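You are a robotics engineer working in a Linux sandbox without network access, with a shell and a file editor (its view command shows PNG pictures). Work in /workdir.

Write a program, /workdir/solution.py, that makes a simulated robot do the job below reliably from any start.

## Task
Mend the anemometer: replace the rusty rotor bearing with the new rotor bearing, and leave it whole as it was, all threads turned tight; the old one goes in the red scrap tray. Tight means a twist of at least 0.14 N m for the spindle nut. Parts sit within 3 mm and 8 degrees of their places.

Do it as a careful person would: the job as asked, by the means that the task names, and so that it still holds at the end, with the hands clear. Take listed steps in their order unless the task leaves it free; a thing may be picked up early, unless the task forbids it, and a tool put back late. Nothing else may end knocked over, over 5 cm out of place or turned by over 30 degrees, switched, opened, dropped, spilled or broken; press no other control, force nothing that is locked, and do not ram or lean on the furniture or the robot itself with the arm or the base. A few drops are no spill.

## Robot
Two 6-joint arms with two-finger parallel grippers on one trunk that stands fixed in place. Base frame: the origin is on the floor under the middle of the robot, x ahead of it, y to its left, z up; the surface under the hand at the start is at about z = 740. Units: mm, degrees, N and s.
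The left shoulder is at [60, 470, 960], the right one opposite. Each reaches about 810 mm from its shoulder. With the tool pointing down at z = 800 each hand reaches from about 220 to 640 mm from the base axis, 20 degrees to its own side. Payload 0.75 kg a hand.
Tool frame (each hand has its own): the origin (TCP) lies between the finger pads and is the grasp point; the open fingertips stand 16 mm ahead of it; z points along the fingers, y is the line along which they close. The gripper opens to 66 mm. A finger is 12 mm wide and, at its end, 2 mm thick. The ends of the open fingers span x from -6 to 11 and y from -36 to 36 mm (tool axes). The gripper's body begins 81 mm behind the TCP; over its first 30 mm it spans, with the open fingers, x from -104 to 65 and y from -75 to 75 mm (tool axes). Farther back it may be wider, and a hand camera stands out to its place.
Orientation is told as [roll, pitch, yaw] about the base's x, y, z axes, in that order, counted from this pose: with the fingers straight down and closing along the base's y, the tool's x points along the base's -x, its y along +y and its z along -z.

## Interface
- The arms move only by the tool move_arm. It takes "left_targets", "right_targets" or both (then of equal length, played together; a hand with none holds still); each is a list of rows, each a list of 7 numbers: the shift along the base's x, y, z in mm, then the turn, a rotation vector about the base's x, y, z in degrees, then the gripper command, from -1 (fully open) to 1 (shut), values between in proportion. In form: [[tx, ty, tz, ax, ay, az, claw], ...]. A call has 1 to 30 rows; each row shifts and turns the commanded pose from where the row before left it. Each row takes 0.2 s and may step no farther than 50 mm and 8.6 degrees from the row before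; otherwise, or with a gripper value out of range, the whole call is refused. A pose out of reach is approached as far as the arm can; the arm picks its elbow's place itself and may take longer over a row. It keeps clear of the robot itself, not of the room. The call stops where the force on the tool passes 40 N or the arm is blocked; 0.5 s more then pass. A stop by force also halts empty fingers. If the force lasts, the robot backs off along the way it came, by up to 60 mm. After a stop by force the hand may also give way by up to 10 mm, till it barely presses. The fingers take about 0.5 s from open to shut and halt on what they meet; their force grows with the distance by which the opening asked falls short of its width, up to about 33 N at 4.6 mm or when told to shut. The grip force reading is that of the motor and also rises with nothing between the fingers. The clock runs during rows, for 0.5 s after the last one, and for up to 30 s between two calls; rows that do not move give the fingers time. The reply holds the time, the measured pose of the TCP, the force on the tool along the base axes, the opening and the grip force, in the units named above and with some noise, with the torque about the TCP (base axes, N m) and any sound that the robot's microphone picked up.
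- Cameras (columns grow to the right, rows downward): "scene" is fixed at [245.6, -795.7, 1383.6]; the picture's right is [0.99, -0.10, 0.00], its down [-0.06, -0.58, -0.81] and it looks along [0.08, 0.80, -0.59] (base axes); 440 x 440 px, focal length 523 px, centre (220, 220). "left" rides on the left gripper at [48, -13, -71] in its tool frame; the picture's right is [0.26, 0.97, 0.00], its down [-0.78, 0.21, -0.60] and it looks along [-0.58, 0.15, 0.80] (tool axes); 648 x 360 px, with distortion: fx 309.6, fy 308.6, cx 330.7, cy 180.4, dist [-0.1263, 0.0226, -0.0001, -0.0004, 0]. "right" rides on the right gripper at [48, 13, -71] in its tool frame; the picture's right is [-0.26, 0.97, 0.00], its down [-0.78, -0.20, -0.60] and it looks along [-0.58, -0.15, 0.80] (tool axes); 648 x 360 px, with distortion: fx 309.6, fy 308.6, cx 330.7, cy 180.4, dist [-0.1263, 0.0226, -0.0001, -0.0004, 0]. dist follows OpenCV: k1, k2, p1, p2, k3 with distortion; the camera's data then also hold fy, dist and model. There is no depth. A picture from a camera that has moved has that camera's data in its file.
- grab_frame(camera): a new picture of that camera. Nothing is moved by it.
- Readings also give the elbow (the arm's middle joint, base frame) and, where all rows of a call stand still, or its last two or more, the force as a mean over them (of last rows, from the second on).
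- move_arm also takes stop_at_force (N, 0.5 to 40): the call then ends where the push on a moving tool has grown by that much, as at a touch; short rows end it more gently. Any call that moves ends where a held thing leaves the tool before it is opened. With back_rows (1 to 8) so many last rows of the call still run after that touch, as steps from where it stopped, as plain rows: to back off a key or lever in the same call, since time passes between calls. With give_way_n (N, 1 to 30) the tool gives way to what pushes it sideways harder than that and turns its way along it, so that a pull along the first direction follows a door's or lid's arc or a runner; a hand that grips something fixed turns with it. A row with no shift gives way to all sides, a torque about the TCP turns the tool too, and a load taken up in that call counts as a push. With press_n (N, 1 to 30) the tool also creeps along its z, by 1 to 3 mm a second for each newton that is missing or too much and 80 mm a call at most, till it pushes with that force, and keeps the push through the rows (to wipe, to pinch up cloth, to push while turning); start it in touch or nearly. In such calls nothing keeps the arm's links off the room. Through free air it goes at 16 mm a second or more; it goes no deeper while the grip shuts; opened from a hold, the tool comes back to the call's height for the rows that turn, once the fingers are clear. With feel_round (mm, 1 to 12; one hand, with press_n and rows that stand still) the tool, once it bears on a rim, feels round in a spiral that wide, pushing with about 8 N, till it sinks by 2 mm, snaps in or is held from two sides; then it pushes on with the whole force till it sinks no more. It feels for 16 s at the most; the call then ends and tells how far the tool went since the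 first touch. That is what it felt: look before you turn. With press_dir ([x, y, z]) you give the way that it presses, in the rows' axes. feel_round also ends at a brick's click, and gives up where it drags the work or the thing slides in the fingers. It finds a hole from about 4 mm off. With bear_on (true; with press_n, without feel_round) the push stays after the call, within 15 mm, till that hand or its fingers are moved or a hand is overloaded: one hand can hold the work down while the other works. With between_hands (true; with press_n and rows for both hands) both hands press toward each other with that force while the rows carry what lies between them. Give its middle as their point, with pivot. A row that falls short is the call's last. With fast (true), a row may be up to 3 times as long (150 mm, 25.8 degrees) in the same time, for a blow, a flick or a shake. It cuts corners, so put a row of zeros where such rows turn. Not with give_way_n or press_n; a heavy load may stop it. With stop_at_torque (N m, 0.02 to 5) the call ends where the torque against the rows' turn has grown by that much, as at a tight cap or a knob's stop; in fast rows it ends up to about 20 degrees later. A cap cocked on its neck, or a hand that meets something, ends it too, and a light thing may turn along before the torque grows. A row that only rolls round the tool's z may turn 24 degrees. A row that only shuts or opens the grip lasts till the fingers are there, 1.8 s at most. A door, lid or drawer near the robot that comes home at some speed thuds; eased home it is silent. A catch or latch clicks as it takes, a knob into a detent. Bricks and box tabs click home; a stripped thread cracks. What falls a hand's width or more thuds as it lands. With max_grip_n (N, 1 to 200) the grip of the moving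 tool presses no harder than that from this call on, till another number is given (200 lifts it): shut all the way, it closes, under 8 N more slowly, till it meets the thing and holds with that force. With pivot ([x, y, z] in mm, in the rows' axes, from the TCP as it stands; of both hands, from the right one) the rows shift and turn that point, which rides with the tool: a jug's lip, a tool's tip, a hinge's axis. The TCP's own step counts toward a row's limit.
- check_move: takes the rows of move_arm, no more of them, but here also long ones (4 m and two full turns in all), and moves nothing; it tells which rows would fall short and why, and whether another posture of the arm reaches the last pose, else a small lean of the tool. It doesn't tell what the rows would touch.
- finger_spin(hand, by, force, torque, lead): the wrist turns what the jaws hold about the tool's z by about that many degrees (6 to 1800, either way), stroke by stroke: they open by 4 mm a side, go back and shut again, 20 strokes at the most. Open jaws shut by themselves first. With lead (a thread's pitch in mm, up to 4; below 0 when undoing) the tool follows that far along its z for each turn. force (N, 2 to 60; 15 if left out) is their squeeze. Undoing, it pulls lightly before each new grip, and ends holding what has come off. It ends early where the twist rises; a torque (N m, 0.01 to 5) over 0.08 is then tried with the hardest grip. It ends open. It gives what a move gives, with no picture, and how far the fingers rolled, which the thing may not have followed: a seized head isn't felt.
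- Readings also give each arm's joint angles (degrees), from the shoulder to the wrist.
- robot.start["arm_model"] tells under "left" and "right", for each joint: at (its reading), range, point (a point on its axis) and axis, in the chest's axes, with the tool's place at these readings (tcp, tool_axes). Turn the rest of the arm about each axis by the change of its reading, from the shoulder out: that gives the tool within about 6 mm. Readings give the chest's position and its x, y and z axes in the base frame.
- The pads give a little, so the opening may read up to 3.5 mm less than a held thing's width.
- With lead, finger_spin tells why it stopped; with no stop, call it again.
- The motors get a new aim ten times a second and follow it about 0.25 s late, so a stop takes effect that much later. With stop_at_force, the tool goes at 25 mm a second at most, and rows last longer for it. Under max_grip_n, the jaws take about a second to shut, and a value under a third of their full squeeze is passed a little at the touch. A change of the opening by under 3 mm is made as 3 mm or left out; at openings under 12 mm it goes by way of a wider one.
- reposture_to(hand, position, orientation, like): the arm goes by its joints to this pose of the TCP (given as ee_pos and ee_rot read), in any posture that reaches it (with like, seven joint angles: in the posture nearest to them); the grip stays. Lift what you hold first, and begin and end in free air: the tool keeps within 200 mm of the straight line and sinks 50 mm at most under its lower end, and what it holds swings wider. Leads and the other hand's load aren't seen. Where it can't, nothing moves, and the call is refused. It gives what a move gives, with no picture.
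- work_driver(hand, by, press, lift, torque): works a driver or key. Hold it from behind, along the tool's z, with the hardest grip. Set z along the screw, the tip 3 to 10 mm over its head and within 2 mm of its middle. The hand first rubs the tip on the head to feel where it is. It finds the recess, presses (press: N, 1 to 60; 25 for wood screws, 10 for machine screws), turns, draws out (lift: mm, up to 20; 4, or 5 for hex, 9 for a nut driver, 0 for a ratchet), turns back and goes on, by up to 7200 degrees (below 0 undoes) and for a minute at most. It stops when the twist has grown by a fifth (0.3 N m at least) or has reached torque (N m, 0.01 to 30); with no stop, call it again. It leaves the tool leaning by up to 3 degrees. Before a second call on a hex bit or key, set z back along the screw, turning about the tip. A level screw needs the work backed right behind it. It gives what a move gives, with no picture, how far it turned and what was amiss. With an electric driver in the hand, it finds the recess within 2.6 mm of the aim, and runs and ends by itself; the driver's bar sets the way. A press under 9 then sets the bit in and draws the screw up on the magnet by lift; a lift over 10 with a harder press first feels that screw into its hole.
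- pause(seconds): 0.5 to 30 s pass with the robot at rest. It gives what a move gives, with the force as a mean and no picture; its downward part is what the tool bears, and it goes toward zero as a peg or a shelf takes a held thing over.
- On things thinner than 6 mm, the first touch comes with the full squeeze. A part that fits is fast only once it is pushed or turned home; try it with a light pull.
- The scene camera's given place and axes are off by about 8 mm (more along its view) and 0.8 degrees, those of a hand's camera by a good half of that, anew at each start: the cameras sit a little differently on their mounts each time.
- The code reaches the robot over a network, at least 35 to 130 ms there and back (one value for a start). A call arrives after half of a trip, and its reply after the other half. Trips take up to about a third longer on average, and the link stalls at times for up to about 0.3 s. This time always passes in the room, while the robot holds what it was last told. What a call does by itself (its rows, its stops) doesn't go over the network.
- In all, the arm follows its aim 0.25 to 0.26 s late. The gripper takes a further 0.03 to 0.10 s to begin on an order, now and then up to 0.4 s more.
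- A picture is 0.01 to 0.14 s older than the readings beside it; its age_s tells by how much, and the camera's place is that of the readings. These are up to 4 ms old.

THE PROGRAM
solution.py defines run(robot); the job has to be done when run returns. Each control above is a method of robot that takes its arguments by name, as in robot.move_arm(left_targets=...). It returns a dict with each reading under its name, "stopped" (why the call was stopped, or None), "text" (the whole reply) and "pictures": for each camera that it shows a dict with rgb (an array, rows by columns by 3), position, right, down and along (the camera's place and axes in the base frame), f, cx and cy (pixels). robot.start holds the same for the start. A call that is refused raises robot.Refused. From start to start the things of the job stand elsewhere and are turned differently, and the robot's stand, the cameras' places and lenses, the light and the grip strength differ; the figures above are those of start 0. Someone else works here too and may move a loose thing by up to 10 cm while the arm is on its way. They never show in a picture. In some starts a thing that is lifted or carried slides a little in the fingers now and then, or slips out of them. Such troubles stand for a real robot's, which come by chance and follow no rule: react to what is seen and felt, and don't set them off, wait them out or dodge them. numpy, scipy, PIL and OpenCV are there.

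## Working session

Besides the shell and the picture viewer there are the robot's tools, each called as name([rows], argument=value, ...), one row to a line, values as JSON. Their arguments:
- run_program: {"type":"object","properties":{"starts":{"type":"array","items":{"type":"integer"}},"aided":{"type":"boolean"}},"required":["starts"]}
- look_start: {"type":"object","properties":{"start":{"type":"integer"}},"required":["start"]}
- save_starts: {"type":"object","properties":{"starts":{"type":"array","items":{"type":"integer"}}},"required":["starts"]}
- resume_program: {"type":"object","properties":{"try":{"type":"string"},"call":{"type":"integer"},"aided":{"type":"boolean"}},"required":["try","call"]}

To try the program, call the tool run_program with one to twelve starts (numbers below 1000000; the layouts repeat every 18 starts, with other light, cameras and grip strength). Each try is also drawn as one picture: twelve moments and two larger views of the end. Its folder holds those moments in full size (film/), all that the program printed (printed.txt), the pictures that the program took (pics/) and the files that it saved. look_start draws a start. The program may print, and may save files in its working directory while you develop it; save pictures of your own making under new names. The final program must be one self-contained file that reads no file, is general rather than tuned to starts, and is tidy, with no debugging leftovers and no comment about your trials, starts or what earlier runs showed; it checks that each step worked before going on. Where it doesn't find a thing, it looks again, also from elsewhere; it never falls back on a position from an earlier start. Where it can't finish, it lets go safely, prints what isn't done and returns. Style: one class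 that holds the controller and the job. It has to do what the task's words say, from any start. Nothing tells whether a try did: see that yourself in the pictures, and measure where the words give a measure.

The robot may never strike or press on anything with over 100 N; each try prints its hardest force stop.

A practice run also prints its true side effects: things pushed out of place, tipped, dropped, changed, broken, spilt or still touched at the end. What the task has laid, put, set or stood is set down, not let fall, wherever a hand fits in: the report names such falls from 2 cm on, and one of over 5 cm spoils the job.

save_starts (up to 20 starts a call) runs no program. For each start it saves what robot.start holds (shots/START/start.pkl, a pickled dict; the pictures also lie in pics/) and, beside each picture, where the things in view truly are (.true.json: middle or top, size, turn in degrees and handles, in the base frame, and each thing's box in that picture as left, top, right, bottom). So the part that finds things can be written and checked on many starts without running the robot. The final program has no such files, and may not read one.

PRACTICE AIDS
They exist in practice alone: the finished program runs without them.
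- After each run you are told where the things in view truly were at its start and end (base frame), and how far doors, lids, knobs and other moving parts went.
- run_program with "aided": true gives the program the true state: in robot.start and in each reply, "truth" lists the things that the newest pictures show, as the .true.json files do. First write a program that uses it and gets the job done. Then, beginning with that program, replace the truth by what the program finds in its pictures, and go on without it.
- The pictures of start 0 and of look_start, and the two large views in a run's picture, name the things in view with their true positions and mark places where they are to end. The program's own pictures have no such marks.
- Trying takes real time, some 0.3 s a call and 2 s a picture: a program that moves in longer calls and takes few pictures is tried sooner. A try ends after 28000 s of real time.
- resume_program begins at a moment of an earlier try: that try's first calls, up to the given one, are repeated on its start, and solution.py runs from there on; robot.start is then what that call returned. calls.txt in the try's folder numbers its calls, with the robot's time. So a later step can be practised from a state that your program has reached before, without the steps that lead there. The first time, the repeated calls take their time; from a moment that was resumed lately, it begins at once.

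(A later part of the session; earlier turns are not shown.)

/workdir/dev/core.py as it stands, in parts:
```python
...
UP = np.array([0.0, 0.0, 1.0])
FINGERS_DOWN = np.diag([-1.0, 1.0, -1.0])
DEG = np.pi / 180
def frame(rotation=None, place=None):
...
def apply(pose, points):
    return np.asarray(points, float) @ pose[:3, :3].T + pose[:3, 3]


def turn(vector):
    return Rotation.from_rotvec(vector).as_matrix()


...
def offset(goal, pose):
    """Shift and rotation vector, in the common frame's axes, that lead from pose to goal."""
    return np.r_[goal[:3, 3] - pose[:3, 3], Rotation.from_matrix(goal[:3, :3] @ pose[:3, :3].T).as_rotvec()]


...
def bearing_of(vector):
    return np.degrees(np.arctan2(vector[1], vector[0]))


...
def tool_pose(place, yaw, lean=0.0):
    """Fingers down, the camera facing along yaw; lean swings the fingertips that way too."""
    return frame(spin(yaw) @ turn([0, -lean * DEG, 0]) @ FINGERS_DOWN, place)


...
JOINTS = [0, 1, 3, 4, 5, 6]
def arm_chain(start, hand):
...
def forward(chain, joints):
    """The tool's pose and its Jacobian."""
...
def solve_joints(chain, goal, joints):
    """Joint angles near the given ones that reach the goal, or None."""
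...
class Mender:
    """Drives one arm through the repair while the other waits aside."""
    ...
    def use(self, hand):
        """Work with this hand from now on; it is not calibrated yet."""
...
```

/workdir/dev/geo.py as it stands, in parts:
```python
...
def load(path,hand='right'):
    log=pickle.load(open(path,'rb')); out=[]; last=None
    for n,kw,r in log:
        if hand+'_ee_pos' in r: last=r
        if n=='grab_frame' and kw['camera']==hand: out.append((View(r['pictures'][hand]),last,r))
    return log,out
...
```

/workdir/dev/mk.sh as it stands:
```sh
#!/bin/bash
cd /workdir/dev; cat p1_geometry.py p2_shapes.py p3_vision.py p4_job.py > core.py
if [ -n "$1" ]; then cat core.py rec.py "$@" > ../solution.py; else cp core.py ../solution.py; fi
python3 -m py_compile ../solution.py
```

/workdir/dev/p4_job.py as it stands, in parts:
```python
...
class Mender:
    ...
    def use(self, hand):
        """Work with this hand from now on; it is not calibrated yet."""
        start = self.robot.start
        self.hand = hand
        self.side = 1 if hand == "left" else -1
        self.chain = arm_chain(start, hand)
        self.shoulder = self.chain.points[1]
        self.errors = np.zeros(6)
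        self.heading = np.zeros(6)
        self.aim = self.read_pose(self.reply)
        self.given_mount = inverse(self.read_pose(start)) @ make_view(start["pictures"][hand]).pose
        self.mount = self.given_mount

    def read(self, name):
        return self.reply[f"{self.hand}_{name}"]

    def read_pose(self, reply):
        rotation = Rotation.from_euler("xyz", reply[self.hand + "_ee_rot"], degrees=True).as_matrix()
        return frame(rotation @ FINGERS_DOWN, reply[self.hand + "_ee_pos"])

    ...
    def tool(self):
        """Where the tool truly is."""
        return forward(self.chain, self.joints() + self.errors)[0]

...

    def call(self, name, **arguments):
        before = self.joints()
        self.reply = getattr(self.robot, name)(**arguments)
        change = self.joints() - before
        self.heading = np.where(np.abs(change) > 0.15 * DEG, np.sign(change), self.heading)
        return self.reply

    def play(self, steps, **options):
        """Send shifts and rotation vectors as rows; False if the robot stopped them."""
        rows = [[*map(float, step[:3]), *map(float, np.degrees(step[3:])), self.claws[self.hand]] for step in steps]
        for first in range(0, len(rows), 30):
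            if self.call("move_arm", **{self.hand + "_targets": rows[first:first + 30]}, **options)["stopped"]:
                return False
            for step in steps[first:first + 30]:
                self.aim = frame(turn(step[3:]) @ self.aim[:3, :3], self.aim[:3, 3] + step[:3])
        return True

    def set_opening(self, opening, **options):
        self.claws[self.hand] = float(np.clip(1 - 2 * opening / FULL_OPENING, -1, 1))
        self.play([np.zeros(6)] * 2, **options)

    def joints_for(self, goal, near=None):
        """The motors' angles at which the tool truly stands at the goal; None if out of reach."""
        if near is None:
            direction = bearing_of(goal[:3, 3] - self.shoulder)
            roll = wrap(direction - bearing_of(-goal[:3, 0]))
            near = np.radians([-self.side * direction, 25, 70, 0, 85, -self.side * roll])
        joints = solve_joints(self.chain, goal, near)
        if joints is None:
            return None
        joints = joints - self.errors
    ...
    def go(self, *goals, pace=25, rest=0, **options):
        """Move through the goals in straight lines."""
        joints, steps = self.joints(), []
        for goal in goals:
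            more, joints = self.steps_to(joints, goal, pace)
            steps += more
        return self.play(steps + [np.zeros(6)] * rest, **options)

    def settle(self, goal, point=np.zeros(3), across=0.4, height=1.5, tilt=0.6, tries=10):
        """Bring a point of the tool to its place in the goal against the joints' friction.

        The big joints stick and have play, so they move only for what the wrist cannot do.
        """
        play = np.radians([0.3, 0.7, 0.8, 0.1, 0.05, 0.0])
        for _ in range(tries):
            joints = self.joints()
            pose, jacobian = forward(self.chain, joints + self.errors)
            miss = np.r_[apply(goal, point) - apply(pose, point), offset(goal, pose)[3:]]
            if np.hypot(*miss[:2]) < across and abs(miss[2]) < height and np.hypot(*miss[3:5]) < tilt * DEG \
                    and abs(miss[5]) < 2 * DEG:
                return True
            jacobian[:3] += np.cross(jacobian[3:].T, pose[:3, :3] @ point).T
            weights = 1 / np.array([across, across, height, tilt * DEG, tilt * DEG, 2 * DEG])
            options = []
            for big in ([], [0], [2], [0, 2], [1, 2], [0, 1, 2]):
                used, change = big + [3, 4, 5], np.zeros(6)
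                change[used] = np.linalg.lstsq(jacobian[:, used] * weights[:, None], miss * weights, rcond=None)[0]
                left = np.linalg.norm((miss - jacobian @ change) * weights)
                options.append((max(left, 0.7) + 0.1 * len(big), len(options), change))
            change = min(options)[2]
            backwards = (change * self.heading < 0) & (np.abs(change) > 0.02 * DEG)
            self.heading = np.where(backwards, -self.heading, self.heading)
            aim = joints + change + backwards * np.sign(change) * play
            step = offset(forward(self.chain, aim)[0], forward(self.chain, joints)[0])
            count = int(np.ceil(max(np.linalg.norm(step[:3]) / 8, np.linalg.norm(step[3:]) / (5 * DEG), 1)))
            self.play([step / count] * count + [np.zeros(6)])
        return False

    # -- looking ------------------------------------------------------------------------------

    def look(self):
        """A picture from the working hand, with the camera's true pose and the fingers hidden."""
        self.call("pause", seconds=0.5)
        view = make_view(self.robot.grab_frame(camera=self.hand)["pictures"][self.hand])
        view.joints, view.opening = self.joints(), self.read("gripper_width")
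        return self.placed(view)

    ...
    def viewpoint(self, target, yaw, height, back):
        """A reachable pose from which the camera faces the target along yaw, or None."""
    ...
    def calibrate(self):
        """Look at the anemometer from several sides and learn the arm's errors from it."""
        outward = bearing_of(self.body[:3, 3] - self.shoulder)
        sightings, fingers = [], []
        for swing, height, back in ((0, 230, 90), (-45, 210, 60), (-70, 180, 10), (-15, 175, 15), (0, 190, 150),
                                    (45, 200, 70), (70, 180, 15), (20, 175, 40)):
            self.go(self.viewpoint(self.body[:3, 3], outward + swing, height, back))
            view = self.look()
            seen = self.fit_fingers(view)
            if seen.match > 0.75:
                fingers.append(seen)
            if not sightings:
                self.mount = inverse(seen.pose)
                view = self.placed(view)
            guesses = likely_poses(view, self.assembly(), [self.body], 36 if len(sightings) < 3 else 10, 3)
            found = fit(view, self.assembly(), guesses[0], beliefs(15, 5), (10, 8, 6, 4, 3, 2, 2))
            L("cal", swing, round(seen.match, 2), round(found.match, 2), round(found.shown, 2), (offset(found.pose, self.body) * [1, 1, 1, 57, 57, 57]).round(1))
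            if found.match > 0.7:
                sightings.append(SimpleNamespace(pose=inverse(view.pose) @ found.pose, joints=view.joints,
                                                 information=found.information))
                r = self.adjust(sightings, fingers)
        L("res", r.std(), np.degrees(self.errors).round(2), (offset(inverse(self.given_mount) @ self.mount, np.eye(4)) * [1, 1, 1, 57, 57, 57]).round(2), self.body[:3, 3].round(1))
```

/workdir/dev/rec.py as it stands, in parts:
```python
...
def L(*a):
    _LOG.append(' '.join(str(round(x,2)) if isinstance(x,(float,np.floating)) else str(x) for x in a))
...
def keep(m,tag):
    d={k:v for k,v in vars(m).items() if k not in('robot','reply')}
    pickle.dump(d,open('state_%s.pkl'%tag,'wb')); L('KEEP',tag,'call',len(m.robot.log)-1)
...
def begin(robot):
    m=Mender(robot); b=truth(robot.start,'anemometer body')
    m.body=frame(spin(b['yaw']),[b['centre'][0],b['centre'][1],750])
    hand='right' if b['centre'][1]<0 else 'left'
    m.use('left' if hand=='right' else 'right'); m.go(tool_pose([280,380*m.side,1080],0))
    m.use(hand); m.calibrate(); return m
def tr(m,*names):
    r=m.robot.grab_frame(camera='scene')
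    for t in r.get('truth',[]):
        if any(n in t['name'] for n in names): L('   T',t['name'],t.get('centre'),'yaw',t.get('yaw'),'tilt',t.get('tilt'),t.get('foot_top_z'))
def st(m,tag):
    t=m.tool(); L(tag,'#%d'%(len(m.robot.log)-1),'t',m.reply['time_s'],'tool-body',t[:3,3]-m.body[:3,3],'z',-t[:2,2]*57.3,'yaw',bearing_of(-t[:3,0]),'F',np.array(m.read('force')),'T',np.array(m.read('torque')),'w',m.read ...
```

```bash
cd /workdir/runs; d=$(ls -d 0* | tail -1); echo $d; cut -c1-220 $d/dbg.txt
```

```text
010_start3
go lag [-5.39 -4.99 -0.89 -0.36  0.64 -0.4 ] dq [-0.03 -0.95  1.79  0.22 -0.13  0.31] F [-4.1 -5.5 -0.9]
pause lag [-4.29 -3.89 -0.59 -0.22  0.5  -0.3 ] dq [-0.03 -0.79  1.46  0.21 -0.16  0.22] F [-4.  -4.  -0.4]
pause lag [-4.09 -3.49 -0.49 -0.15  0.43 -0.3 ] dq [-0.02 -0.77  1.41  0.21 -0.22  0.24] F [-4.7 -5.   0. ]
tiny lag [-4.   -3.39 -0.49 -0.15  0.43 -0.3 ] dq [-0.02 -0.75  1.36  0.21 -0.2   0.24] F [-3.6 -3.8  0.6]
tiny lag [-4.21 -3.39 -0.29 -0.15  0.43 -0.3 ] dq [ 0.   -0.79  1.38  0.21 -0.19  0.25] F [-3.4 -3.5  0.1]
tiny lag [-4.12 -3.29 -0.29 -0.15  0.43 -0.3 ] dq [ 0.   -0.76  1.34  0.21 -0.17  0.25] F [-2.9 -4.  -0.3]
tiny lag [-4.03 -3.19 -0.19 -0.15  0.43 -0.3 ] dq [ 0.   -0.74  1.3   0.22 -0.15  0.25] F [-3.  -2.8  0. ]
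tiny lag [-4.04 -3.09 -0.19 -0.08  0.35 -0.3 ] dq [ 0.01 -0.79  1.38  0.22 -0.27  0.26] F [-1.7 -3.2  0.7]
x1 lag [-4.14 -2.19  0.41 -0.01  0.28 -0.2 ] dq [ 0.09 -0.78  1.24  0.21 -0.25  0.24] F [-4.9 -6.4 -0.5]
x1 lag [-4.14 -1.49  0.01 -0.01  0.28 -0.1 ] dq [ 0.15 -0.66  1.11  0.21 -0.24  0.2 ] F [-4.4 -5.2 -0.3]
x1 lag [-3.64 -1.79 -0.09 -0.08  0.35 -0.1 ] dq [ 0.08 -0.56  0.97  0.21 -0.1   0.13] F [-5.6 -5.6  0.1]
x1 lag [-4.34 -1.69 -0.19 -0.08  0.35 -0.1 ] dq [ 0.14 -0.64  1.12  0.21 -0.17  0.19] F [-3.8 -5.  -0.9]
x1 lag [-3.94 -1.89 -1.99 -0.15  0.43 -0.2 ] dq [ 0.09 -0.45  1.16  0.22 -0.3   0.24] F [-6.2 -5.3 -1.3]
x.1*10 lag [-3.04 -1.99 -1.79 -0.01  0.42 -0.2 ] dq [-0.03 -0.42  1.06  0.31 -0.33  0.1 ] F [-5.9 -4.6 -0.8]
x.1*10 lag [-3.64 -1.49 -0.49  0.06  0.35 -0.2 ] dq [ 0.06 -0.57  1.06  0.31 -0.28  0.19] F [-5.5 -6.3 -1.4]
x.1*10 lag [-2.64 -1.19 -1.79 -0.01  0.42 -0.2 ] dq [ 0.   -0.25  0.78  0.31 -0.22  0.13] F [-5.2 -3.9 -0.1]
x.1*10 lag [-2.94 -1.79 -1.49  0.06  0.35 -0.2 ] dq [-0.02 -0.46  1.08  0.31 -0.39  0.11] F [-4.5 -5.6 -0.7]
slow lag [-3.64 -1.59 -0.99  0.06  0.35 -0.2 ] dq [ 0.05 -0.56  1.16  0.31 -0.37  0.18] F [-5.7 -5.2 -1.5]
slow lag [-4.44 -1.49 -0.69  0.06  0.35 -0.2 ] dq [ 0.13 -0.69  1.31  0.31 -0.41  0.26] F [-4.9 -3.8 -1.6]
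slow lag [-3.64 -1.09 -0.19  0.06  0.35 -0.2 ] dq [ 0.09 -0.54  0.95  0.31 -0.2   0.22] F [-5.9 -5.7 -1.9]
slow lag [-3.04 -1.39 -0.99  0.06  0.35 -0.2 ] dq [ 0.02 -0.46  0.98  0.31 -0.31  0.15] F [-4.5 -5.7 -1.6]
z-2 lag [-2.64 -0.99  0.01  0.06  0.35 -0.2 ] dq [ 0.02 -0.39  0.66  0.31 -0.07  0.15] F [-0.4 -0.7  1.5]
z-2 lag [-1.84 -0.59  1.71  0.2   0.21 -0.2 ] dq [-0.02 -0.44  0.42  0.3   0.02  0.12] F [-1.1 -1.   2. ]
z-2 lag [-1.64 -0.29  2.61  0.34  0.07 -0.2 ] dq [-0.01 -0.55  0.43  0.3  -0.07  0.12] F [1.8 2.  1.9]
z-2 lag [-1.84 -0.79  2.21  0.34  0.07 -0.2 ] dq [-0.03 -0.63  0.66  0.3  -0.21  0.1 ] F [ 0.  -0.2  2.6]
z-2 lag [-2.14 -0.69  1.11  0.27  0.14 -0.2 ] dq [ 0.   -0.53  0.69  0.3  -0.25  0.13] F [1.  1.1 3.1]
z-2 lag [-1.74 -0.59  2.31  0.34  0.07 -0.2 ] dq [-0.02 -0.6   0.57  0.3  -0.16  0.1 ] F [ 0.7 -1.   4. ]
z+2 lag [-1.94 -0.79 -0.09  0.27  0.14 -0.2 ] dq [-0.02 -0.45  0.8   0.3  -0.43  0.1 ] F [-3.  -2.9 -0.3]
z+2 lag [-2.94 -1.89 -2.19 -0.08  0.5  -0.2 ] dq [-0.03 -0.3   0.95  0.31 -0.23  0.1 ] F [-4.6 -4.7 -1.6]
z+2 lag [-3.14 -2.09 -3.19 -0.22  0.64 -0.2 ] dq [-0.03 -0.17  0.93  0.31 -0.15  0.1 ] F [-3.2 -4.5 -1. ]
z+2 lag [-3.34 -2.09 -5.09 -0.22  0.64 -0.2 ] dq [-0.02 -0.1   1.17  0.32 -0.46  0.1 ] F [-3.3 -3.  -0.4]
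z+2 lag [-3.84 -2.59 -6.69 -0.36  0.78 -0.2 ] dq [-0.02 -0.03  1.36  0.32 -0.52  0.1 ] F [-2.3 -1.5 -1.5]
z+2 lag [-4.04 -3.09 -7.89 -0.5   0.92 -0.2 ] dq [-0.04  0.06  1.44  0.32 -0.49  0.08] F [-3.3 -2.1 -2. ]
dither lag [-1.44 -1.69 -4.49 -0.08  0.64 -0.1 ] dq [-0.18  0.12  0.68  0.41 -0.29 -0.16] F [-4.7 -3.6 -1.7]
dither lag [-2.54 -2.59 -5.89 -0.22  0.78 -0.1 ] dq [-0.16  0.05  1.07  0.41 -0.39 -0.15] F [-3.5 -2.5 -1.8]
dither lag [-1.74 -2.09 -4.29 -0.15  0.71 -0.1 ] dq [-0.18  0.08  0.7   0.41 -0.17 -0.17] F [3.  2.7 0.1]
dither lag [-2.44 -2.79 -5.59 -0.29  0.85 -0.1 ] dq [-0.18  0.08  0.95  0.41 -0.22 -0.17] F [-1.2 -1.7 -1. ]
repost lag [ -1.1   -2.4  -17.4   -1.5    1.5    0.08] dq [-0.12  1.94  0.13  0.06  0.06 -0.21] F [ 5.   5.  -1.5]
roll lag [ -1.2   -2.5  -17.1   -1.44   1.41  -0.2 ] dq [-0.11  1.83  0.27  0.04 -0.07  0.08] F [ 4.4  4.1 -1.8]
roll lag [ -0.8   -2.8  -16.6   -1.5    1.29  -0.39] dq [-0.12  1.77  0.26 -0.09 -0.05  0.28] F [ 4.8  5.6 -1.7]
roll lag [ -1.    -2.8  -16.3   -1.47   1.35  -0.09] dq [-0.13  1.75  0.25 -0.04  0.01 -0.03] F [ 4.1  4.9 -1.7]
roll lag [ -1.3   -2.9  -16.1   -1.42   1.37  -0.21] dq [-0.13  1.66  0.36  0.03 -0.03  0.07] F [ 4.8  4.9 -1.2]
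roll lag [ -1.4   -2.8  -15.9   -1.46   1.39  -0.21] dq [-0.11  1.68  0.29  0.01  0.05  0.1 ] F [ 1.5  2.3 -1.3]
roll lag [ -1.4   -2.7  -15.6   -1.39   1.39  -0.29] dq [-0.12  1.64  0.29  0.06  0.04  0.16] F [ 1.9  2.9 -1.2]
roll lag [ -1.3   -2.8  -15.4   -1.45   1.37  -0.38] dq [-0.12  1.65  0.23  0.    0.12  0.27] F [ 2.4  2.3 -1.8]
rollb lag [ -1.5   -2.4  -15.7   -1.31   1.33   0.01] dq [-0.09  1.6   0.38  0.07 -0.11 -0.12] F [5.5 6.9 0.4]
rollb lag [ -1.6   -2.4  -15.4   -1.36   1.1    0.19] dq [-0.    1.49  0.5  -0.14 -0.24 -0.16] F [ 2.1  2.5 -1.1]
rollb lag [ -2.3   -2.8  -14.8   -1.45   1.27  -0.01] dq [-0.    1.44  0.49 -0.07  0.02  0.02] F [ 3.4  3.5 -0.2]
rollb lag [ -2.2   -2.7  -14.7   -1.42   1.26   0.21] dq [-0.    1.42  0.49 -0.07 -0.01 -0.2 ] F [6.  6.3 0.4]
rollb lag [ -2.4   -2.3  -14.5   -1.29   1.34   0.51] dq [-0.01  1.42  0.46  0.08 -0.01 -0.55] F [ 0.   1.3 -0.2]
rollb lag [ -2.1   -2.4  -14.3   -1.31   1.25   0.2 ] dq [-0.01  1.4   0.45  0.   -0.03 -0.21] F [ 4.3  3.4 -0.4]
rollb lag [ -2.1   -2.6  -13.8   -1.4    1.2    0.39] dq [ 0.01  1.37  0.4  -0.1   0.08 -0.35] F [ 2.7  4.2 -0.7]
```

```bash
cd /workdir/dev; python3 - <<'EOF'
s=open('p4_job.py').read()
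a=s.index("    def call(self"); b=s.index("    def set_opening")
s=s[:a]+'''    def call(self, name, **arguments):
        self.reply = getattr(self.robot, name)(**arguments)
        return self.reply

    def play(self, steps, **options):
        """Send shifts and rotation vectors as rows; False if the robot stopped them."""
        rows = [[*map(float, step[:3]), *map(float, np.degrees(step[3:])), self.claws[self.hand]] for step in steps]
        for first in range(0, len(rows), 30):
            if self.call("move_arm", **{self.hand + "_targets": rows[first:first + 30]}, **options)["stopped"]:
                self.aim = self.read_pose(self.reply)
                return False
            for step in steps[first:first + 30]:
                self.aim = frame(turn(step[3:]) @ self.aim[:3, :3], self.aim[:3, 3] + step[:3])
        return True

    def swing_to(self, goal):
        """Go by the joints, in free air; afterwards the commanded pose is known exactly."""
        joints = self.joints_for(goal)
        self.aim = forward(self.chain, joints)[0]
        angles = Rotation.from_matrix(self.aim[:3, :3] @ FINGERS_DOWN).as_euler("xyz", degrees=True)
        self.call("reposture_to", hand=self.hand, position=self.aim[:3, 3].tolist(), orientation=angles.tolist(),
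                  like=np.insert(np.degrees(joints), 2, 0).tolist())

    def roll(self, degrees, pace=20, rise=0.0, **options):
        """Turn the last joint alone; positive is anticlockwise from above."""
        count = int(np.ceil(abs(degrees) / pace))
        step = np.r_[UP * rise, -self.aim[:3, 2] * degrees * DEG] / count
        return self.play([step] * count + [np.zeros(6)] * 2, **options)

'''+s[b:]
a=s.index("    def settle(self"); b=s.index("    # -- looking")
s=s[:a]+'''    def miss(self, goal, point=np.zeros(3)):
        """What a point of the tool lacks of its place in the goal, and the tool of its orientation."""
        pose = self.tool()
        return np.r_[apply(goal, point) - apply(pose, point), offset(goal, pose)[3:]]

    def settle(self, goal, point=np.zeros(3), across=0.6, height=1.5, tilt=0.6, tries=12):
        """Bring a point of the tool to its place in the goal against the joints' friction."""
        for _ in range(tries):
            miss = self.miss(goal, point)
            off = [np.hypot(*miss[:2]) / across, abs(miss[2]) / height, np.hypot(*miss[3:5]) / (tilt * DEG),
                   abs(miss[5]) / (3 * DEG)]
            L('     settle', miss * U)
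            if max(off) < 1:
                return True
            gains = np.where(np.array(off) > 0.5, 0.85, 0.0)[[0, 0, 1, 2, 2, 3]]
            pose = self.tool()
            rotation = turn((miss * gains)[3:]) @ pose[:3, :3]
            self.go(frame(rotation, apply(pose, point) + (miss * gains)[:3] - rotation @ point), pace=8, rest=1)
        return False

'''+s[b:]
s=s.replace("        self.heading = np.zeros(6)\n","")
s=s.replace("""            self.go(self.viewpoint(self.body[:3, 3], outward + swing, height, back))
""","""            (self.go if sightings else self.swing_to)(self.viewpoint(self.body[:3, 3], outward + swing, height, back))
""")
open('p4_job.py','w').write(s)
EOF
cat > ex.py <<'EOF'
def lag(m): return offset(m.read_pose(m.reply),m.aim)*U
def yaw_of(m): return bearing_of(-m.tool()[:3,0])
def mark(m,tag): m.call('pause',seconds=0.5); keep(m,tag)
EOF
cat > e3.py <<'EOF'
def job(robot):
    m=begin(robot); out=bearing_of(m.body[:3,3]-m.shoulder); m.set_opening(40)
    m.go(tool_pose(m.body[:3,3]+[0,0,165],out)); st(m,'above'); L(lag(m))
    m.roll(-150); st(m,'wound'); L(lag(m)); yaw=yaw_of(m)
    P=np.array([1.5,0,0])
    def at(z): return tool_pose(m.body[:3,3]+[0,0,z],yaw)@frame(None,-P)
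    L(m.settle(at(152),P,across=1,height=3))
    m.go(at(135),pace=8)
    for k in range(6):
        L(m.settle(at(129.5+k),P,across=0.9)); st(m,'settled')
        m.set_opening(0,max_grip_n=20); st(m,'grip')
        m.roll(300,15,rise=1.0)
        st(m,'rolled'); L(lag(m)); tr(m,'nut','body')
        m.set_opening(38)
        m.roll(-300,22); st(m,'back'); tr(m,'nut')
        m.look(); mark(m,'s%d'%k)
EOF
./mk.sh ex.py e3.py
```

```text
(no output)
```

run_program(starts=[3], aided=true)

```text
start 3: the program ran to its end; ended at 154 s after 117 calls; force stops 0; side effects: none; picture: runs/011_start3/film.png
truly, at the start (base frame, mm): new rotor bearing middle [341.0, -169.0, 757.0], turned 69.0 degrees; cup rotor middle [447.0, -79.0, 836.0], turned -90.0 degrees; rain cowl middle [450.0, -60.0, 853.0], turned -90.0 degrees; spindle nut middle [450.0, -60.0, 870.0], turned -90.0 degrees; rusty rotor bearing middle [450.0, -60.0, 819.0], turned -90.0 degrees; red scrap tray inside top [472.0, -237.0, 754.0], turned -94.0 degrees; scrap tray middle [472.0, -237.0, 764.0], turned -94.0 degrees; anemometer body middle [450.0, -60.0, 811.0], turned -90.0 degrees; anemometer kit board middle [420.0, -60.0, 749.0], turned -90.0 degrees; anemometer leaflet middle [698.0, -155.0, 873.0], turned -90.0 degrees
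truly, at the end (base frame, mm): new rotor bearing middle [341.0, -169.0, 757.0], turned 69.0 degrees; cup rotor middle [447.0, -79.0, 836.0], turned -89.0 degrees; rain cowl middle [450.0, -61.0, 853.0], turned -89.0 degrees; spindle nut middle [450.0, -60.0, 877.0], turned -120.0 degrees; red scrap tray inside top [472.0, -237.0, 754.0], turned -94.0 degrees; anemometer body middle [450.0, -60.0, 811.0], turned -89.0 degrees; anemometer kit board middle [420.0, -60.0, 749.0], turned -90.0 degrees; scrap tray middle [472.0, -237.0, 764.0], turned -94.0 degrees; anemometer leaflet middle [698.0, -155.0, 873.0], turned -90.0 degrees
```

```bash
cd /workdir/runs; d=$(ls -d 0* | tail -1); echo $d; cut -c1-220 $d/dbg.txt | grep -v '^cal'
```

```text
011_start3
res 0.75 [-0.    0.2  -0.59 -1.8  -0.01 -1.09] [ 4.93 -3.21  5.31 -0.43  0.45  0.3 ] [456.  -65.5 753.1]
above #27 t 33.6 tool-body [  0.22  -0.31 175.72] z [-1.    0.12] yaw 45.73 F [-7.8 -9.1 -2. ] T [ 0.11 -0.03  0.02] w 40.1 g 0.1
[-0.51 -3.02 -9.58 -0.87  1.05  0.11]
wound #28 t 36.2 tool-body [ -0.04   0.13 172.33] z [-0.91  0.3 ] yaw -104.17 F [-6.3 -6.  -1.4] T [ 0.13 -0.11 -0.02] w 40.1 g 0.1
[ -0.81  -2.62 -12.98  -1.03   1.13   0.21]
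     settle [ -0.32  -1.58 -20.33   0.3    0.91  -0.  ]
     settle [ 1.32 -2.24 -1.95  0.12  0.35  0.09]
     settle [ 1.17 -0.08  2.86  0.28  0.09  0.16]
     settle [0.91 0.16 0.76 0.36 0.08 0.18]
True
     settle [ -2.86  -0.51 -15.91  -0.73   0.27   0.02]
     settle [-0.95  1.38 -1.79 -0.47 -0.03  0.03]
     settle [ 0.44  1.36 -0.21  0.03 -0.05  0.05]
     settle [ 0.44  1.27  1.61  0.19 -0.2   0.15]
     settle [ 0.04 -0.54 -0.29  0.11 -0.18  0.07]
True
settled #36 t 44.8 tool-body [ -0.41  -0.91 129.8 ] z [0.18 0.11] yaw -104.24 F [-8.6 -8.2 -1.1] T [ 0.14 -0.05  0.03] w 40.1 g 0.2
grip #37 t 46.3 tool-body [  0.37  -0.75 130.23] z [-0.07  0.35] yaw -104.35 F [-2.4 -4.1 -0.5] T [-0.07  0.05  0.02] w 26.9 g 19.7
rolled #38 t 51.3 tool-body [ -1.02   0.16 131.12] z [0.19 0.6 ] yaw -164.68 F [-1.5 -1.4  3.1] T [-0.08 -0.11 -0.09] w 25.2 g 17.4
[-2.02 -2.38 -8.8  -1.05  0.9  -0.45]
   T spindle nut [450.0, -60.0, 871.0] yaw -165.0 tilt 0 [861.0, 881.0]
   T anemometer body [450.0, -60.0, 811.0] yaw -90.0 tilt 0 [750.0, 871.0]
back #41 t 56.3 tool-body [ -0.51   0.58 130.63] z [0.07 0.45] yaw -103.96 F [-5.1 -4.4 -0.9] T [ 0.07 -0.12  0.  ] w 38.4 g 0.1
   T spindle nut [450.0, -60.0, 871.0] yaw -165.0 tilt 0 [861.0, 881.0]
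KEEP s0 call 45
     settle [ 0.16 -1.81 -0.2   0.51 -0.18 -0.1 ]
     settle [ 1.43 -0.46  9.23  0.64 -0.43 -0.04]
     settle [ 1.96  1.27  8.37  0.75 -0.76 -0.13]
     settle [-0.35 -0.23 -1.01 -0.04  0.06 -0.04]
True
settled #48 t 61.6 tool-body [ -0.02  -1.23 131.51] z [-0.06 -0.04] yaw -104.13 F [ 7.6  8.  -1.2] T [-0.04  0.13 -0.03] w 38.4 g 0.1
grip #49 t 63.0 tool-body [ -0.11  -1.22 131.8 ] z [ 0.01 -0.15] yaw -104.13 F [ 2.1  2.1 -1.1] T [ 0.09  0.   -0.02] w 26.9 g 19.1
rolled #50 t 68.0 tool-body [ -1.13  -0.84 133.19] z [ 0.08 -0.15] yaw -164.36 F [-3.4 -3.2 -4.3] T [ 0.13 -0.16 -0.06] w 26.9 g 19.4
[ -5.17  -2.56 -22.57  -1.92   1.96  -0.12]
   T spindle nut [450.0, -61.0, 872.0] yaw 135.0 tilt 0 [862.0, 882.0]
   T anemometer body [450.0, -61.0, 811.0] yaw -90.0 tilt 0 [750.0, 871.0]
back #53 t 73.0 tool-body [  1.07  -1.05 136.62] z [-0.26 -0.39] yaw -104.04 F [ 0.8  0.4 -0.7] T [ 0.11 -0.03 -0.01] w 38.1 g 0.0
   T spindle nut [450.0, -61.0, 872.0] yaw 135.0 tilt 0 [862.0, 882.0]
KEEP s1 call 57
     settle [-1.83 -0.6  -6.14 -0.46  0.38 -0.12]
     settle [-0.46  0.96  1.39 -0.23  0.11 -0.06]
     settle [ 0.94  1.87  0.72  0.08 -0.27  0.06]
     settle [-0.91 -0.37 -6.51 -0.35  0.17  0.08]
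     settle [-1.72 -1.29 -6.85 -0.43  0.6   0.08]
     settle [-0.15  0.97  0.88 -0.03  0.17  0.15]
     settle [0.25 1.27 0.59 0.05 0.05 0.16]
     settle [-0.46 -0.23 -3.14 -0.18  0.31  0.17]
     settle [-0.06 -0.43  0.19 -0.05  0.07  0.26]
True
settled #65 t 83.0 tool-body [ -0.31  -1.02 131.31] z [-0.07 -0.05] yaw -104.43 F [-4.7 -5.1  0.1] T [-0.07 -0.05  0.01] w 38.1 g 0.1
grip #66 t 84.6 tool-body [  0.35  -0.76 131.61] z [-0.06  0.03] yaw -104.44 F [-1.3 -1.8  0.6] T [0.02 0.03 0.  ] w 26.9 g 18.6
rolled #67 t 89.6 tool-body [ -1.14  -0.66 131.48] z [0.53 0.47] yaw -164.89 F [ -9.8 -10.1  -0.6] T [ 0.1  -0.18 -0.03] w 25.2 g 18.4
[-1.44 -4.49 -8.05 -1.33  1.18 -0.62]
   T spindle nut [450.0, -60.0, 873.0] yaw 61.0 tilt 0 [863.0, 883.0]
   T anemometer body [450.0, -61.0, 811.0] yaw -90.0 tilt 0 [750.0, 871.0]
back #70 t 95.4 tool-body [ -0.62  -0.04 127.38] z [0.35 0.35] yaw -104.25 F [-3.2 -2.2 -0.7] T [ 0.01 -0.03  0.03] w 38.4 g 0.1
   T spindle nut [450.0, -60.0, 873.0] yaw 61.0 tilt 0 [863.0, 883.0]
KEEP s2 call 74
     settle [ 0.18 -1.6   4.83  0.34 -0.33  0.09]
     settle [ 0.75 -1.33  6.94  0.33 -0.45  0.07]
     settle [ 1.25 -0.63  4.22  0.35 -0.35  0.07]
     settle [ 0.56 -1.31  0.2   0.01 -0.04  0.08]
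     settle [ 0.66 -0.52  0.2  -0.08 -0.02  0.06]
True
settled #78 t 101.6 tool-body [ -1.02  -0.93 132.3 ] z [ 0.02 -0.08] yaw -104.23 F [ 9.9 10.5 -0.6] T [-0.06  0.18 -0.03] w 38.4 g 0.1
grip #79 t 103.0 tool-body [ -0.02  -2.04 133.02] z [-0.07 -0.04] yaw -104.23 F [ 1.8  1.7 -1.2] T [ 0.13 -0.21  0.02] w 26.9 g 17.6
rolled #80 t 107.9 tool-body [ -1.23  -1.04 134.61] z [-0.04 -0.08] yaw -164.36 F [ 3.8  5.2 -3.9] T [ 0.06 -0.1  -0.05] w 26.9 g 17.4
[ -3.87  -0.78 -19.45  -1.65   1.56  -0.11]
   T spindle nut [450.0, -61.0, 875.0] yaw 2.0 tilt 0 [865.0, 885.0]
   T anemometer body [450.0, -60.0, 811.0] yaw -89.0 tilt 0 [750.0, 872.0]
back #83 t 112.9 tool-body [  0.46  -2.87 141.73] z [-0.24 -0.29] yaw -103.96 F [3.6 4.  0.5] T [-0.08  0.14  0.01] w 37.7 g 0.2
   T spindle nut [450.0, -60.0, 874.0] yaw 2.0 tilt 0 [864.0, 884.0]
KEEP s3 call 87
     settle [-0.83  1.5  -8.35 -0.26  0.33 -0.21]
     settle [-2.02  0.21 -6.66 -0.61  0.64  0.08]
     settle [-1.42  0.52 -4.54 -0.38  0.38  0.18]
     settle [-0.06  0.57 -1.63 -0.21  0.22  0.26]
     settle [ 0.35  0.88  1.1   0.02 -0.05  0.27]
     settle [ 0.44  0.58  1.9   0.19 -0.2   0.28]
     settle [ 0.45  0.3   0.61  0.28 -0.23  0.29]
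True
settled #93 t 121.0 tool-body [ -0.82  -1.75 132.9 ] z [0.23 0.28] yaw -104.45 F [-7.5 -7.8 -0.6] T [ 0.04 -0.13  0.01] w 37.7 g 0.0
grip #94 t 122.4 tool-body [ -0.34  -1.67 133.09] z [0.34 0.35] yaw -104.47 F [2.2 1.5 5.1] T [-0.2   0.12  0.05] w 27.2 g 17.6
rolled #95 t 127.4 tool-body [ -1.23  -0.55 133.9 ] z [0.34 0.42] yaw -164.99 F [-2.1 -1.   3. ] T [ 0.11 -0.13 -0.07] w 26.9 g 17.2
[-0.82 -3.84 -5.81 -1.08  0.79 -0.72]
   T spindle nut [450.0, -60.0, 875.0] yaw -61.0 tilt 0 [865.0, 886.0]
   T anemometer body [450.0, -60.0, 811.0] yaw -89.0 tilt 0 [750.0, 871.0]
back #98 t 132.4 tool-body [ -2.81  -0.63 131.06] z [0.82 0.56] yaw -104.07 F [-5.6 -6.3 -1.6] T [ 0.05 -0.18  0.  ] w 37.7 g 0.0
   T spindle nut [450.0, -60.0, 875.0] yaw -61.0 tilt 0 [865.0, 885.0]
KEEP s4 call 102
     settle [ 2.27 -1.    3.16  0.54 -0.81 -0.09]
     settle [ 1.05 -1.73  6.43  0.23 -0.41  0.28]
     settle [ 1.34 -1.15  6.02  0.17 -0.3   0.17]
     settle [-0.14  0.7   1.8   0.11 -0.07  0.18]
     settle [ 0.75  1.39  1.52  0.26 -0.32  0.18]
     settle [ 0.07  1.01 -0.29  0.19 -0.19  0.19]
     settle [-0.05  0.89 -0.61  0.13 -0.09  0.19]
True
settled #108 t 140.5 tool-body [ -0.32  -2.34 135.12] z [0.09 0.13] yaw -104.35 F [ 1.   1.  -2.1] T [ 0.01  0.07 -0.03] w 37.7 g 0.1
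grip #109 t 141.9 tool-body [ -0.13  -1.65 137.92] z [-0.04  0.06] yaw -104.36 F [ 2.4  2.7 -0.1] T [ 0.02  0.16 -0.03] w 25.2 g 18.3
rolled #110 t 146.8 tool-body [ -0.24  -0.16 139.24] z [-0.12  0.21] yaw -164.8 F [2.2 2.4 0.3] T [-0.01 -0.03  0.01] w 25.2 g 19.4
[ -4.37  -2.81 -17.45  -1.88   1.91  -0.53]
   T spindle nut [450.0, -60.0, 877.0] yaw -120.0 tilt 0 [867.0, 887.0]
   T anemometer body [450.0, -60.0, 811.0] yaw -89.0 tilt 0 [750.0, 872.0]
back #113 t 152.1 tool-body [  1.74   0.52 143.07] z [-0.6 -0.1] yaw -103.89 F [ 4.5  5.1 -0.7] T [-0.07  0.11 -0.02] w 38.4 g 0.0
   T spindle nut [450.0, -60.0, 877.0] yaw -120.0 tilt 0 [867.0, 887.0]
KEEP s5 call 117
```

```bash
cd /workdir/dev; cat > e4.py <<'EOF'
def job(robot):
    m=Mender(robot); m.use('left'); m.go(tool_pose([280,380,1080],0)); m.use('right')
    m.swing_to(tool_pose([400,-110,980],45))
    m.go(tool_pose([455,-55,915],45))
    Z=np.zeros(6)
    def step(d,tag):
        q0=m.joints(); qc=solve_joints(m.chain,m.aim,q0); new=forward(m.chain,qc+np.radians(d))[0]
        m.play([offset(new,m.aim),Z]); q=m.joints()
        L(tag,'dq',np.degrees(q-q0),'err',np.degrees(q-qc)-d)
    L(np.degrees(m.joints()))
    for j,a in ((1,0.5),(2,0.5),(4,0.3),(0,0.12)):
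        for s in [1]*5+[-1]*7+[1]*3:
            d=np.zeros(6); d[j]=a*s; step(d,'j%d %+d'%(j,s))
EOF
./mk.sh ex.py e4.py
```

```text
(no output)
```

run_program(starts=[3], aided=true)

```text
start 3: the program ran to its end; ended at 65 s after 63 calls; force stops 0; side effects: none; picture: runs/012_start3/film.png
truly, at the start (base frame, mm): new rotor bearing middle [341.0, -169.0, 757.0], turned 69.0 degrees; cup rotor middle [447.0, -79.0, 836.0], turned -90.0 degrees; rain cowl middle [450.0, -60.0, 853.0], turned -90.0 degrees; spindle nut middle [450.0, -60.0, 870.0], turned -90.0 degrees; rusty rotor bearing middle [450.0, -60.0, 819.0], turned -90.0 degrees; red scrap tray inside top [472.0, -237.0, 754.0], turned -94.0 degrees; scrap tray middle [472.0, -237.0, 764.0], turned -94.0 degrees; anemometer body middle [450.0, -60.0, 811.0], turned -90.0 degrees; anemometer kit board middle [420.0, -60.0, 749.0], turned -90.0 degrees; anemometer leaflet middle [698.0, -155.0, 873.0], turned -90.0 degrees
truly, at the end (base frame, mm): new rotor bearing middle [341.0, -169.0, 757.0], turned 69.0 degrees; cup rotor middle [447.0, -79.0, 836.0], turned -90.0 degrees; rain cowl middle [450.0, -60.0, 853.0], turned -90.0 degrees; spindle nut middle [450.0, -60.0, 870.0], turned -90.0 degrees; red scrap tray inside top [472.0, -237.0, 754.0], turned -94.0 degrees; anemometer body middle [450.0, -60.0, 811.0], turned -90.0 degrees; anemometer kit board middle [420.0, -60.0, 749.0], turned -90.0 degrees; scrap tray middle [472.0, -237.0, 764.0], turned -94.0 degrees; anemometer leaflet middle [698.0, -155.0, 873.0], turned -90.0 degrees
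```

```bash
cd /workdir/runs; d=$(ls -d 0* | tail -1); echo $d; cut -c1-220 $d/dbg.txt | grep -v '^cal'
```

```text
012_start3
[46.53 52.73 33.52 -0.   93.72  1.4 ]
j1 +1 dq [-0.    0.28  0.57  0.01 -0.35 -0.  ] err [ 0.12  0.62  0.52 -0.05  0.21  0.11]
j1 +1 dq [ 0.01  0.3  -0.14  0.   -0.1  -0.08] err [ 0.13  0.42  0.38 -0.05  0.11  0.02]
j1 +1 dq [-0.03  0.33  0.17  0.01 -0.15 -0.03] err [ 0.1   0.25  0.55 -0.04 -0.04 -0.01]
j1 +1 dq [-0.02  0.55  0.4   0.01 -0.44 -0.11] err [ 0.08  0.3   0.96 -0.04 -0.48 -0.12]
j1 +1 dq [-0.    0.65 -0.45  0.01  0.47 -0.  ] err [ 0.08  0.45  0.51 -0.02 -0.01 -0.12]
j1 -1 dq [ 0.01  0.16 -1.1   0.    0.94  0.01] err [ 0.09  1.11 -0.59 -0.02  0.93 -0.12]
j1 -1 dq [-0.05  0.12 -0.97 -0.02  0.25 -0.15] err [ 0.04  1.73 -1.56 -0.04  1.17 -0.26]
j1 -1 dq [-0.05 -0.06  0.28  0.1  -0.21  0.06] err [-0.01  2.17 -1.28  0.06  0.96 -0.21]
j1 -1 dq [ 0.   -0.5   1.59 -0.1  -0.99 -0.01] err [-0.01  2.17  0.31 -0.03 -0.02 -0.21]
j1 -1 dq [ 0.01 -0.52  0.17 -0.1  -0.06  0.01] err [ 0.01  2.15  0.48 -0.14 -0.08 -0.2 ]
j1 -1 dq [-0.   -0.13  0.04 -0.    0.1  -0.  ] err [ 0.    2.52  0.52 -0.14  0.02 -0.21]
j1 -1 dq [ 0.04 -0.75 -0.31 -0.01  0.16  0.13] err [ 0.04  2.28  0.2  -0.16  0.18 -0.08]
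j1 +1 dq [-0.04 -0.09  0.46  0.11 -0.06 -0.03] err [-0.    1.69  0.65 -0.05  0.12 -0.11]
j1 +1 dq [ 0.03  0.04  0.32  0.   -0.38  0.02] err [ 0.02  1.23  0.96 -0.05 -0.25 -0.09]
j1 +1 dq [-0.01 -0.   -0.09  0.    0.2  -0.01] err [ 0.01  0.73  0.87 -0.04 -0.05 -0.1 ]
j2 +1 dq [0.   0.   0.23 0.01 0.15 0.  ] err [ 0.01  0.73  0.6  -0.04  0.1  -0.1 ]
j2 +1 dq [ 0.01 -0.04  0.35  0.   -0.09  0.01] err [ 0.02  0.68  0.45 -0.03  0.02 -0.08]
j2 +1 dq [-0.01  0.11  0.13  0.01  0.36 -0.01] err [ 0.02  0.79  0.08 -0.02  0.37 -0.09]
j2 +1 dq [-0.03 -0.08  1.43  0.01 -0.94 -0.03] err [-0.01  0.72  1.02 -0.01 -0.56 -0.12]
j2 +1 dq [ 0.04  0.07 -0.02  0.01  0.33  0.04] err [ 0.03  0.79  0.49 -0.   -0.23 -0.08]
j2 -1 dq [-0.02 -0.03 -0.12  0.    0.27 -0.02] err [ 0.01  0.75  0.87  0.    0.04 -0.1 ]
j2 -1 dq [-0.03  0.02 -0.08 -0.11 -0.04 -0.04] err [-0.02  0.77  1.29 -0.11  0.   -0.13]
j2 -1 dq [ 0.03  0.01 -0.66  0.09 -0.15  0.03] err [ 0.01  0.78  1.12 -0.02 -0.15 -0.1 ]
j2 -1 dq [-0.02  0.12 -1.4   0.08  0.26 -0.02] err [-0.02  0.9   0.22  0.06  0.12 -0.12]
j2 -1 dq [ 0.03  0.09 -0.87 -0.01  0.46  0.03] err [ 0.01  0.99 -0.15  0.05  0.58 -0.09]
j2 -1 dq [-0.02  0.41 -1.33 -0.01  0.26 -0.02] err [-0.01  1.4  -0.98  0.04  0.84 -0.11]
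j2 -1 dq [-0.    0.03 -0.03 -0.   -0.01 -0.  ] err [-0.01  1.43 -0.51  0.04  0.83 -0.11]
j2 +1 dq [-0.01 -0.08  1.83  0.01 -1.15 -0.01] err [-0.01  1.35  0.82  0.05 -0.32 -0.12]
j2 +1 dq [-0.    0.    0.54 -0.09  0.05 -0.  ] err [-0.01  1.35  0.85 -0.04 -0.27 -0.12]
j2 +1 dq [-0.03 -0.05  0.78  0.01 -0.13 -0.03] err [-0.04  1.3   1.13 -0.03 -0.39 -0.15]
j4 +1 dq [ 0.02 -0.02 -0.44  0.01  0.98  0.02] err [-0.02  1.28  0.69 -0.02  0.28 -0.13]
j4 +1 dq [ 0.   -0.02  0.1  -0.   -0.08 -0.  ] err [-0.02  1.26  0.78 -0.02 -0.1  -0.13]
j4 +1 dq [-0.01  0.03  0.02  0.01  0.46 -0.01] err [-0.03  1.29  0.8  -0.01  0.06 -0.14]
j4 +1 dq [ 0.   -0.06  0.09 -0.   -0.11  0.  ] err [-0.03  1.23  0.89 -0.01 -0.35 -0.14]
j4 +1 dq [ 0.03  0.05 -0.16  0.01  0.39  0.03] err [-0.    1.28  0.73 -0.   -0.27 -0.11]
j4 -1 dq [ 0.    0.01 -0.69 -0.    0.57  0.  ] err [-0.    1.29  0.04 -0.    0.61 -0.11]
j4 -1 dq [-0.01 -0.01 -0.26 -0.01 -0.22 -0.01] err [-0.01  1.28 -0.22 -0.01  0.69 -0.12]
j4 -1 dq [ 0.   -0.    0.01 -0.11 -0.43 -0.01] err [-0.01  1.28 -0.21 -0.12  0.56 -0.13]
j4 -1 dq [-0.01 -0.03  0.34  0.09 -0.8  -0.  ] err [-0.02  1.24  0.13 -0.03  0.06 -0.13]
j4 -1 dq [ 0.    0.03 -0.05 -0.    0.04  0.  ] err [-0.02  1.27  0.08 -0.03  0.4  -0.13]
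j4 -1 dq [ 0.02  0.03 -0.28 -0.   -0.17  0.02] err [-0.    1.3  -0.2  -0.04  0.53 -0.11]
j4 -1 dq [-0.05  0.1  -0.59  0.08 -0.   -0.04] err [-0.05  1.4  -0.79  0.05  0.82 -0.15]
j4 +1 dq [ 0.06  0.03  1.18 -0.08 -0.71  0.05] err [ 0.01  1.43  0.39 -0.04 -0.18 -0.1 ]
j4 +1 dq [-0.01 -0.06 -0.13  0.01  0.5  -0.01] err [-0.    1.37  0.25 -0.03  0.02 -0.11]
j4 +1 dq [0. 0. 0. 0. 0. 0.] err [-0.    1.37  0.25 -0.03 -0.28 -0.11]
j0 +1 dq [-0.03 -0.04  0.07  0.09 -0.02 -0.03] err [-0.15  1.33  0.32  0.06 -0.3  -0.14]
j0 +1 dq [ 0.01 -0.07  0.12  0.   -0.04  0.01] err [-0.27  1.26  0.44  0.06 -0.34 -0.13]
j0 +1 dq [ 0.12  0.08 -0.14 -0.08  0.34  0.22] err [-0.26  1.33  0.3  -0.02  0.    0.09]
j0 +1 dq [ 0.04  0.01 -0.95  0.08  0.64 -0.25] err [-0.34  1.35 -0.65  0.06  0.64 -0.16]
j0 +1 dq [ 0.12 -0.03  0.12  0.   -0.06  0.02] err [-0.34  1.32 -0.53  0.06  0.58 -0.14]
j0 -1 dq [ 0.    0.    0.01 -0.   -0.01 -0.  ] err [-0.22  1.32 -0.52  0.06  0.57 -0.14]
j0 -1 dq [ 0.01  0.05 -0.07  0.    0.09 -0.09] err [-0.09  1.37 -0.59  0.06  0.65 -0.23]
j0 -1 dq [-0.04  0.    0.02 -0.   -0.01 -0.14] err [-0.02  1.37 -0.57  0.06  0.64 -0.37]
j0 -1 dq [-0.19 -0.01  1.33  0.01 -0.81  0.11] err [-0.09  1.36  0.76  0.07 -0.18 -0.27]
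j0 -1 dq [-0.01 -0.02  0.13  0.   -0.12 -0.01] err [ 0.02  1.34  0.89  0.07 -0.29 -0.28]
j0 -1 dq [-0.11 -0.06  0.11 -0.   -0.03 -0.01] err [ 0.03  1.28  1.    0.07 -0.33 -0.29]
j0 -1 dq [ 0.01 -0.01  0.   -0.19  0.01  0.3 ] err [ 0.16  1.27  1.   -0.12 -0.32  0.01]
j0 +1 dq [-0.   -0.   -0.01  0.    0.01  0.09] err [ 0.04  1.27  0.99 -0.11 -0.31  0.11]
j0 +1 dq [-0.01 -0.07  0.09  0.09 -0.1  -0.11] err [-0.09  1.2   1.08 -0.02 -0.4   0.  ]
j0 +1 dq [-0.01  0.   -0.07 -0.    0.05 -0.01] err [-0.22  1.2   1.01 -0.02 -0.36 -0.01]
```

```bash
cd /workdir/dev; cat > t13.py <<'EOF'
import sys,pickle
from core import *
np.set_printoptions(precision=2,suppress=True,linewidth=190)
log=pickle.load(open('../runs/012_start3/log.pkl','rb')); hand='right'
st=log[0][2]; ch=arm_chain(st,hand)
def rp(r): return frame(Rotation.from_euler("xyz", r[hand + "_ee_rot"], degrees=True).as_matrix()@FINGERS_DOWN,r[hand+'_ee_pos'])
C=[];E=[];Js=[]
for i,(n,kw,r) in enumerate(log):
    if n=='reposture_to': cmd=frame(Rotation.from_euler("xyz", kw['orientation'], degrees=True).as_matrix()@FINGERS_DOWN,kw['position'])
    if hand+'_targets' not in kw: continue
    for row in kw[hand+'_targets']: cmd=frame(turn(np.radians(row[3:6]))@cmd[:3,:3],cmd[:3,3]+row[:3])
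    q=solve_joints(ch,rp(r),np.radians(r[hand+'_joint angles'])[JOINTS]); qn=solve_joints(ch,cmd,q)
    C.append(cmd[:3,3].copy());E.append(np.degrees(q-qn)); Js.append(np.degrees(np.linalg.inv(forward(ch,qn)[1])[:,:3]))
C=np.array(C);E=np.array(E);Js=np.array(Js)
print(Js[10])
y=E[:,2]-E[:,4]*1.5
best=[]
for g in (0.5,1,1.5,2,2.5):
  for ox in np.arange(0,1,0.1)*g:
    for oy in np.arange(0,1,0.1)*g:
      for oz in np.arange(0,1,0.25)*g:
        o=np.array([ox,oy,oz]); d=np.round((C-o)/g)*g+o-C
        p=np.einsum('nij,nj->ni',Js,d); x=p[:,2]-1.5*p[:,4]
        best.append((np.corrcoef(x,y)[0,1],g,*o))
print(np.array(sorted(best)[::-1][:8]))
for c,e in list(zip(C,E))[45:]: print(c,e)
EOF
python3 t13.py
```

```text
[[-0.07  0.07  0.  ]
 [ 0.34  0.36  0.04]
 [-0.65 -0.68 -0.27]
 [ 0.   -0.    0.  ]
 [ 0.31  0.32  0.23]
 [-0.07  0.07  0.  ]]
[[0.31 2.   0.8  0.2  0.5 ]
 [0.31 2.   0.8  0.2  1.  ]
 [0.3  1.5  1.35 0.75 0.38]
 [0.29 2.   0.8  0.2  0.  ]
 [0.28 2.   1.   0.2  1.  ]
 [0.28 2.   1.   0.2  0.5 ]
 [0.28 2.   1.   0.2  0.  ]
 [0.27 2.   0.8  0.2  1.5 ]]
[455.71 -54.09 914.71] [ 0.    1.3   0.39 -0.04 -0.37 -0.1 ]
[454.84 -53.26 914.71] [-0.15  1.23  0.52  0.06 -0.44 -0.13]
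[453.97 -52.44 914.71] [-0.27  1.13  0.69  0.06 -0.51 -0.13]
[453.09 -51.62 914.71] [-0.26  1.27  0.42 -0.02 -0.08  0.09]
[452.21 -50.79 914.71] [-0.34  1.28 -0.51  0.06  0.54 -0.16]
[451.34 -49.98 914.71] [-0.34  1.18 -0.26  0.06  0.4  -0.14]
[452.21 -50.8  914.71] [-0.22  1.18 -0.24  0.06  0.37 -0.14]
[453.09 -51.62 914.71] [-0.09  1.32 -0.49  0.06  0.58 -0.23]
[453.97 -52.44 914.71] [-0.02  1.31 -0.45  0.06  0.55 -0.37]
[454.84 -53.27 914.71] [-0.09  1.29  0.89  0.07 -0.27 -0.27]
[455.71 -54.09 914.71] [ 0.02  1.29  1.    0.07 -0.37 -0.28]
[456.58 -54.92 914.71] [ 0.03  1.17  1.21  0.07 -0.47 -0.29]
[457.45 -55.75 914.71] [ 0.16  1.18  1.19 -0.12 -0.45  0.01]
[456.58 -54.92 914.71] [ 0.04  1.18  1.16 -0.12 -0.43  0.11]
[455.71 -54.1  914.71] [-0.09  1.05  1.37 -0.02 -0.61  0.  ]
[454.83 -53.27 914.71] [-0.22  1.09  1.24 -0.02 -0.52 -0.  ]
```

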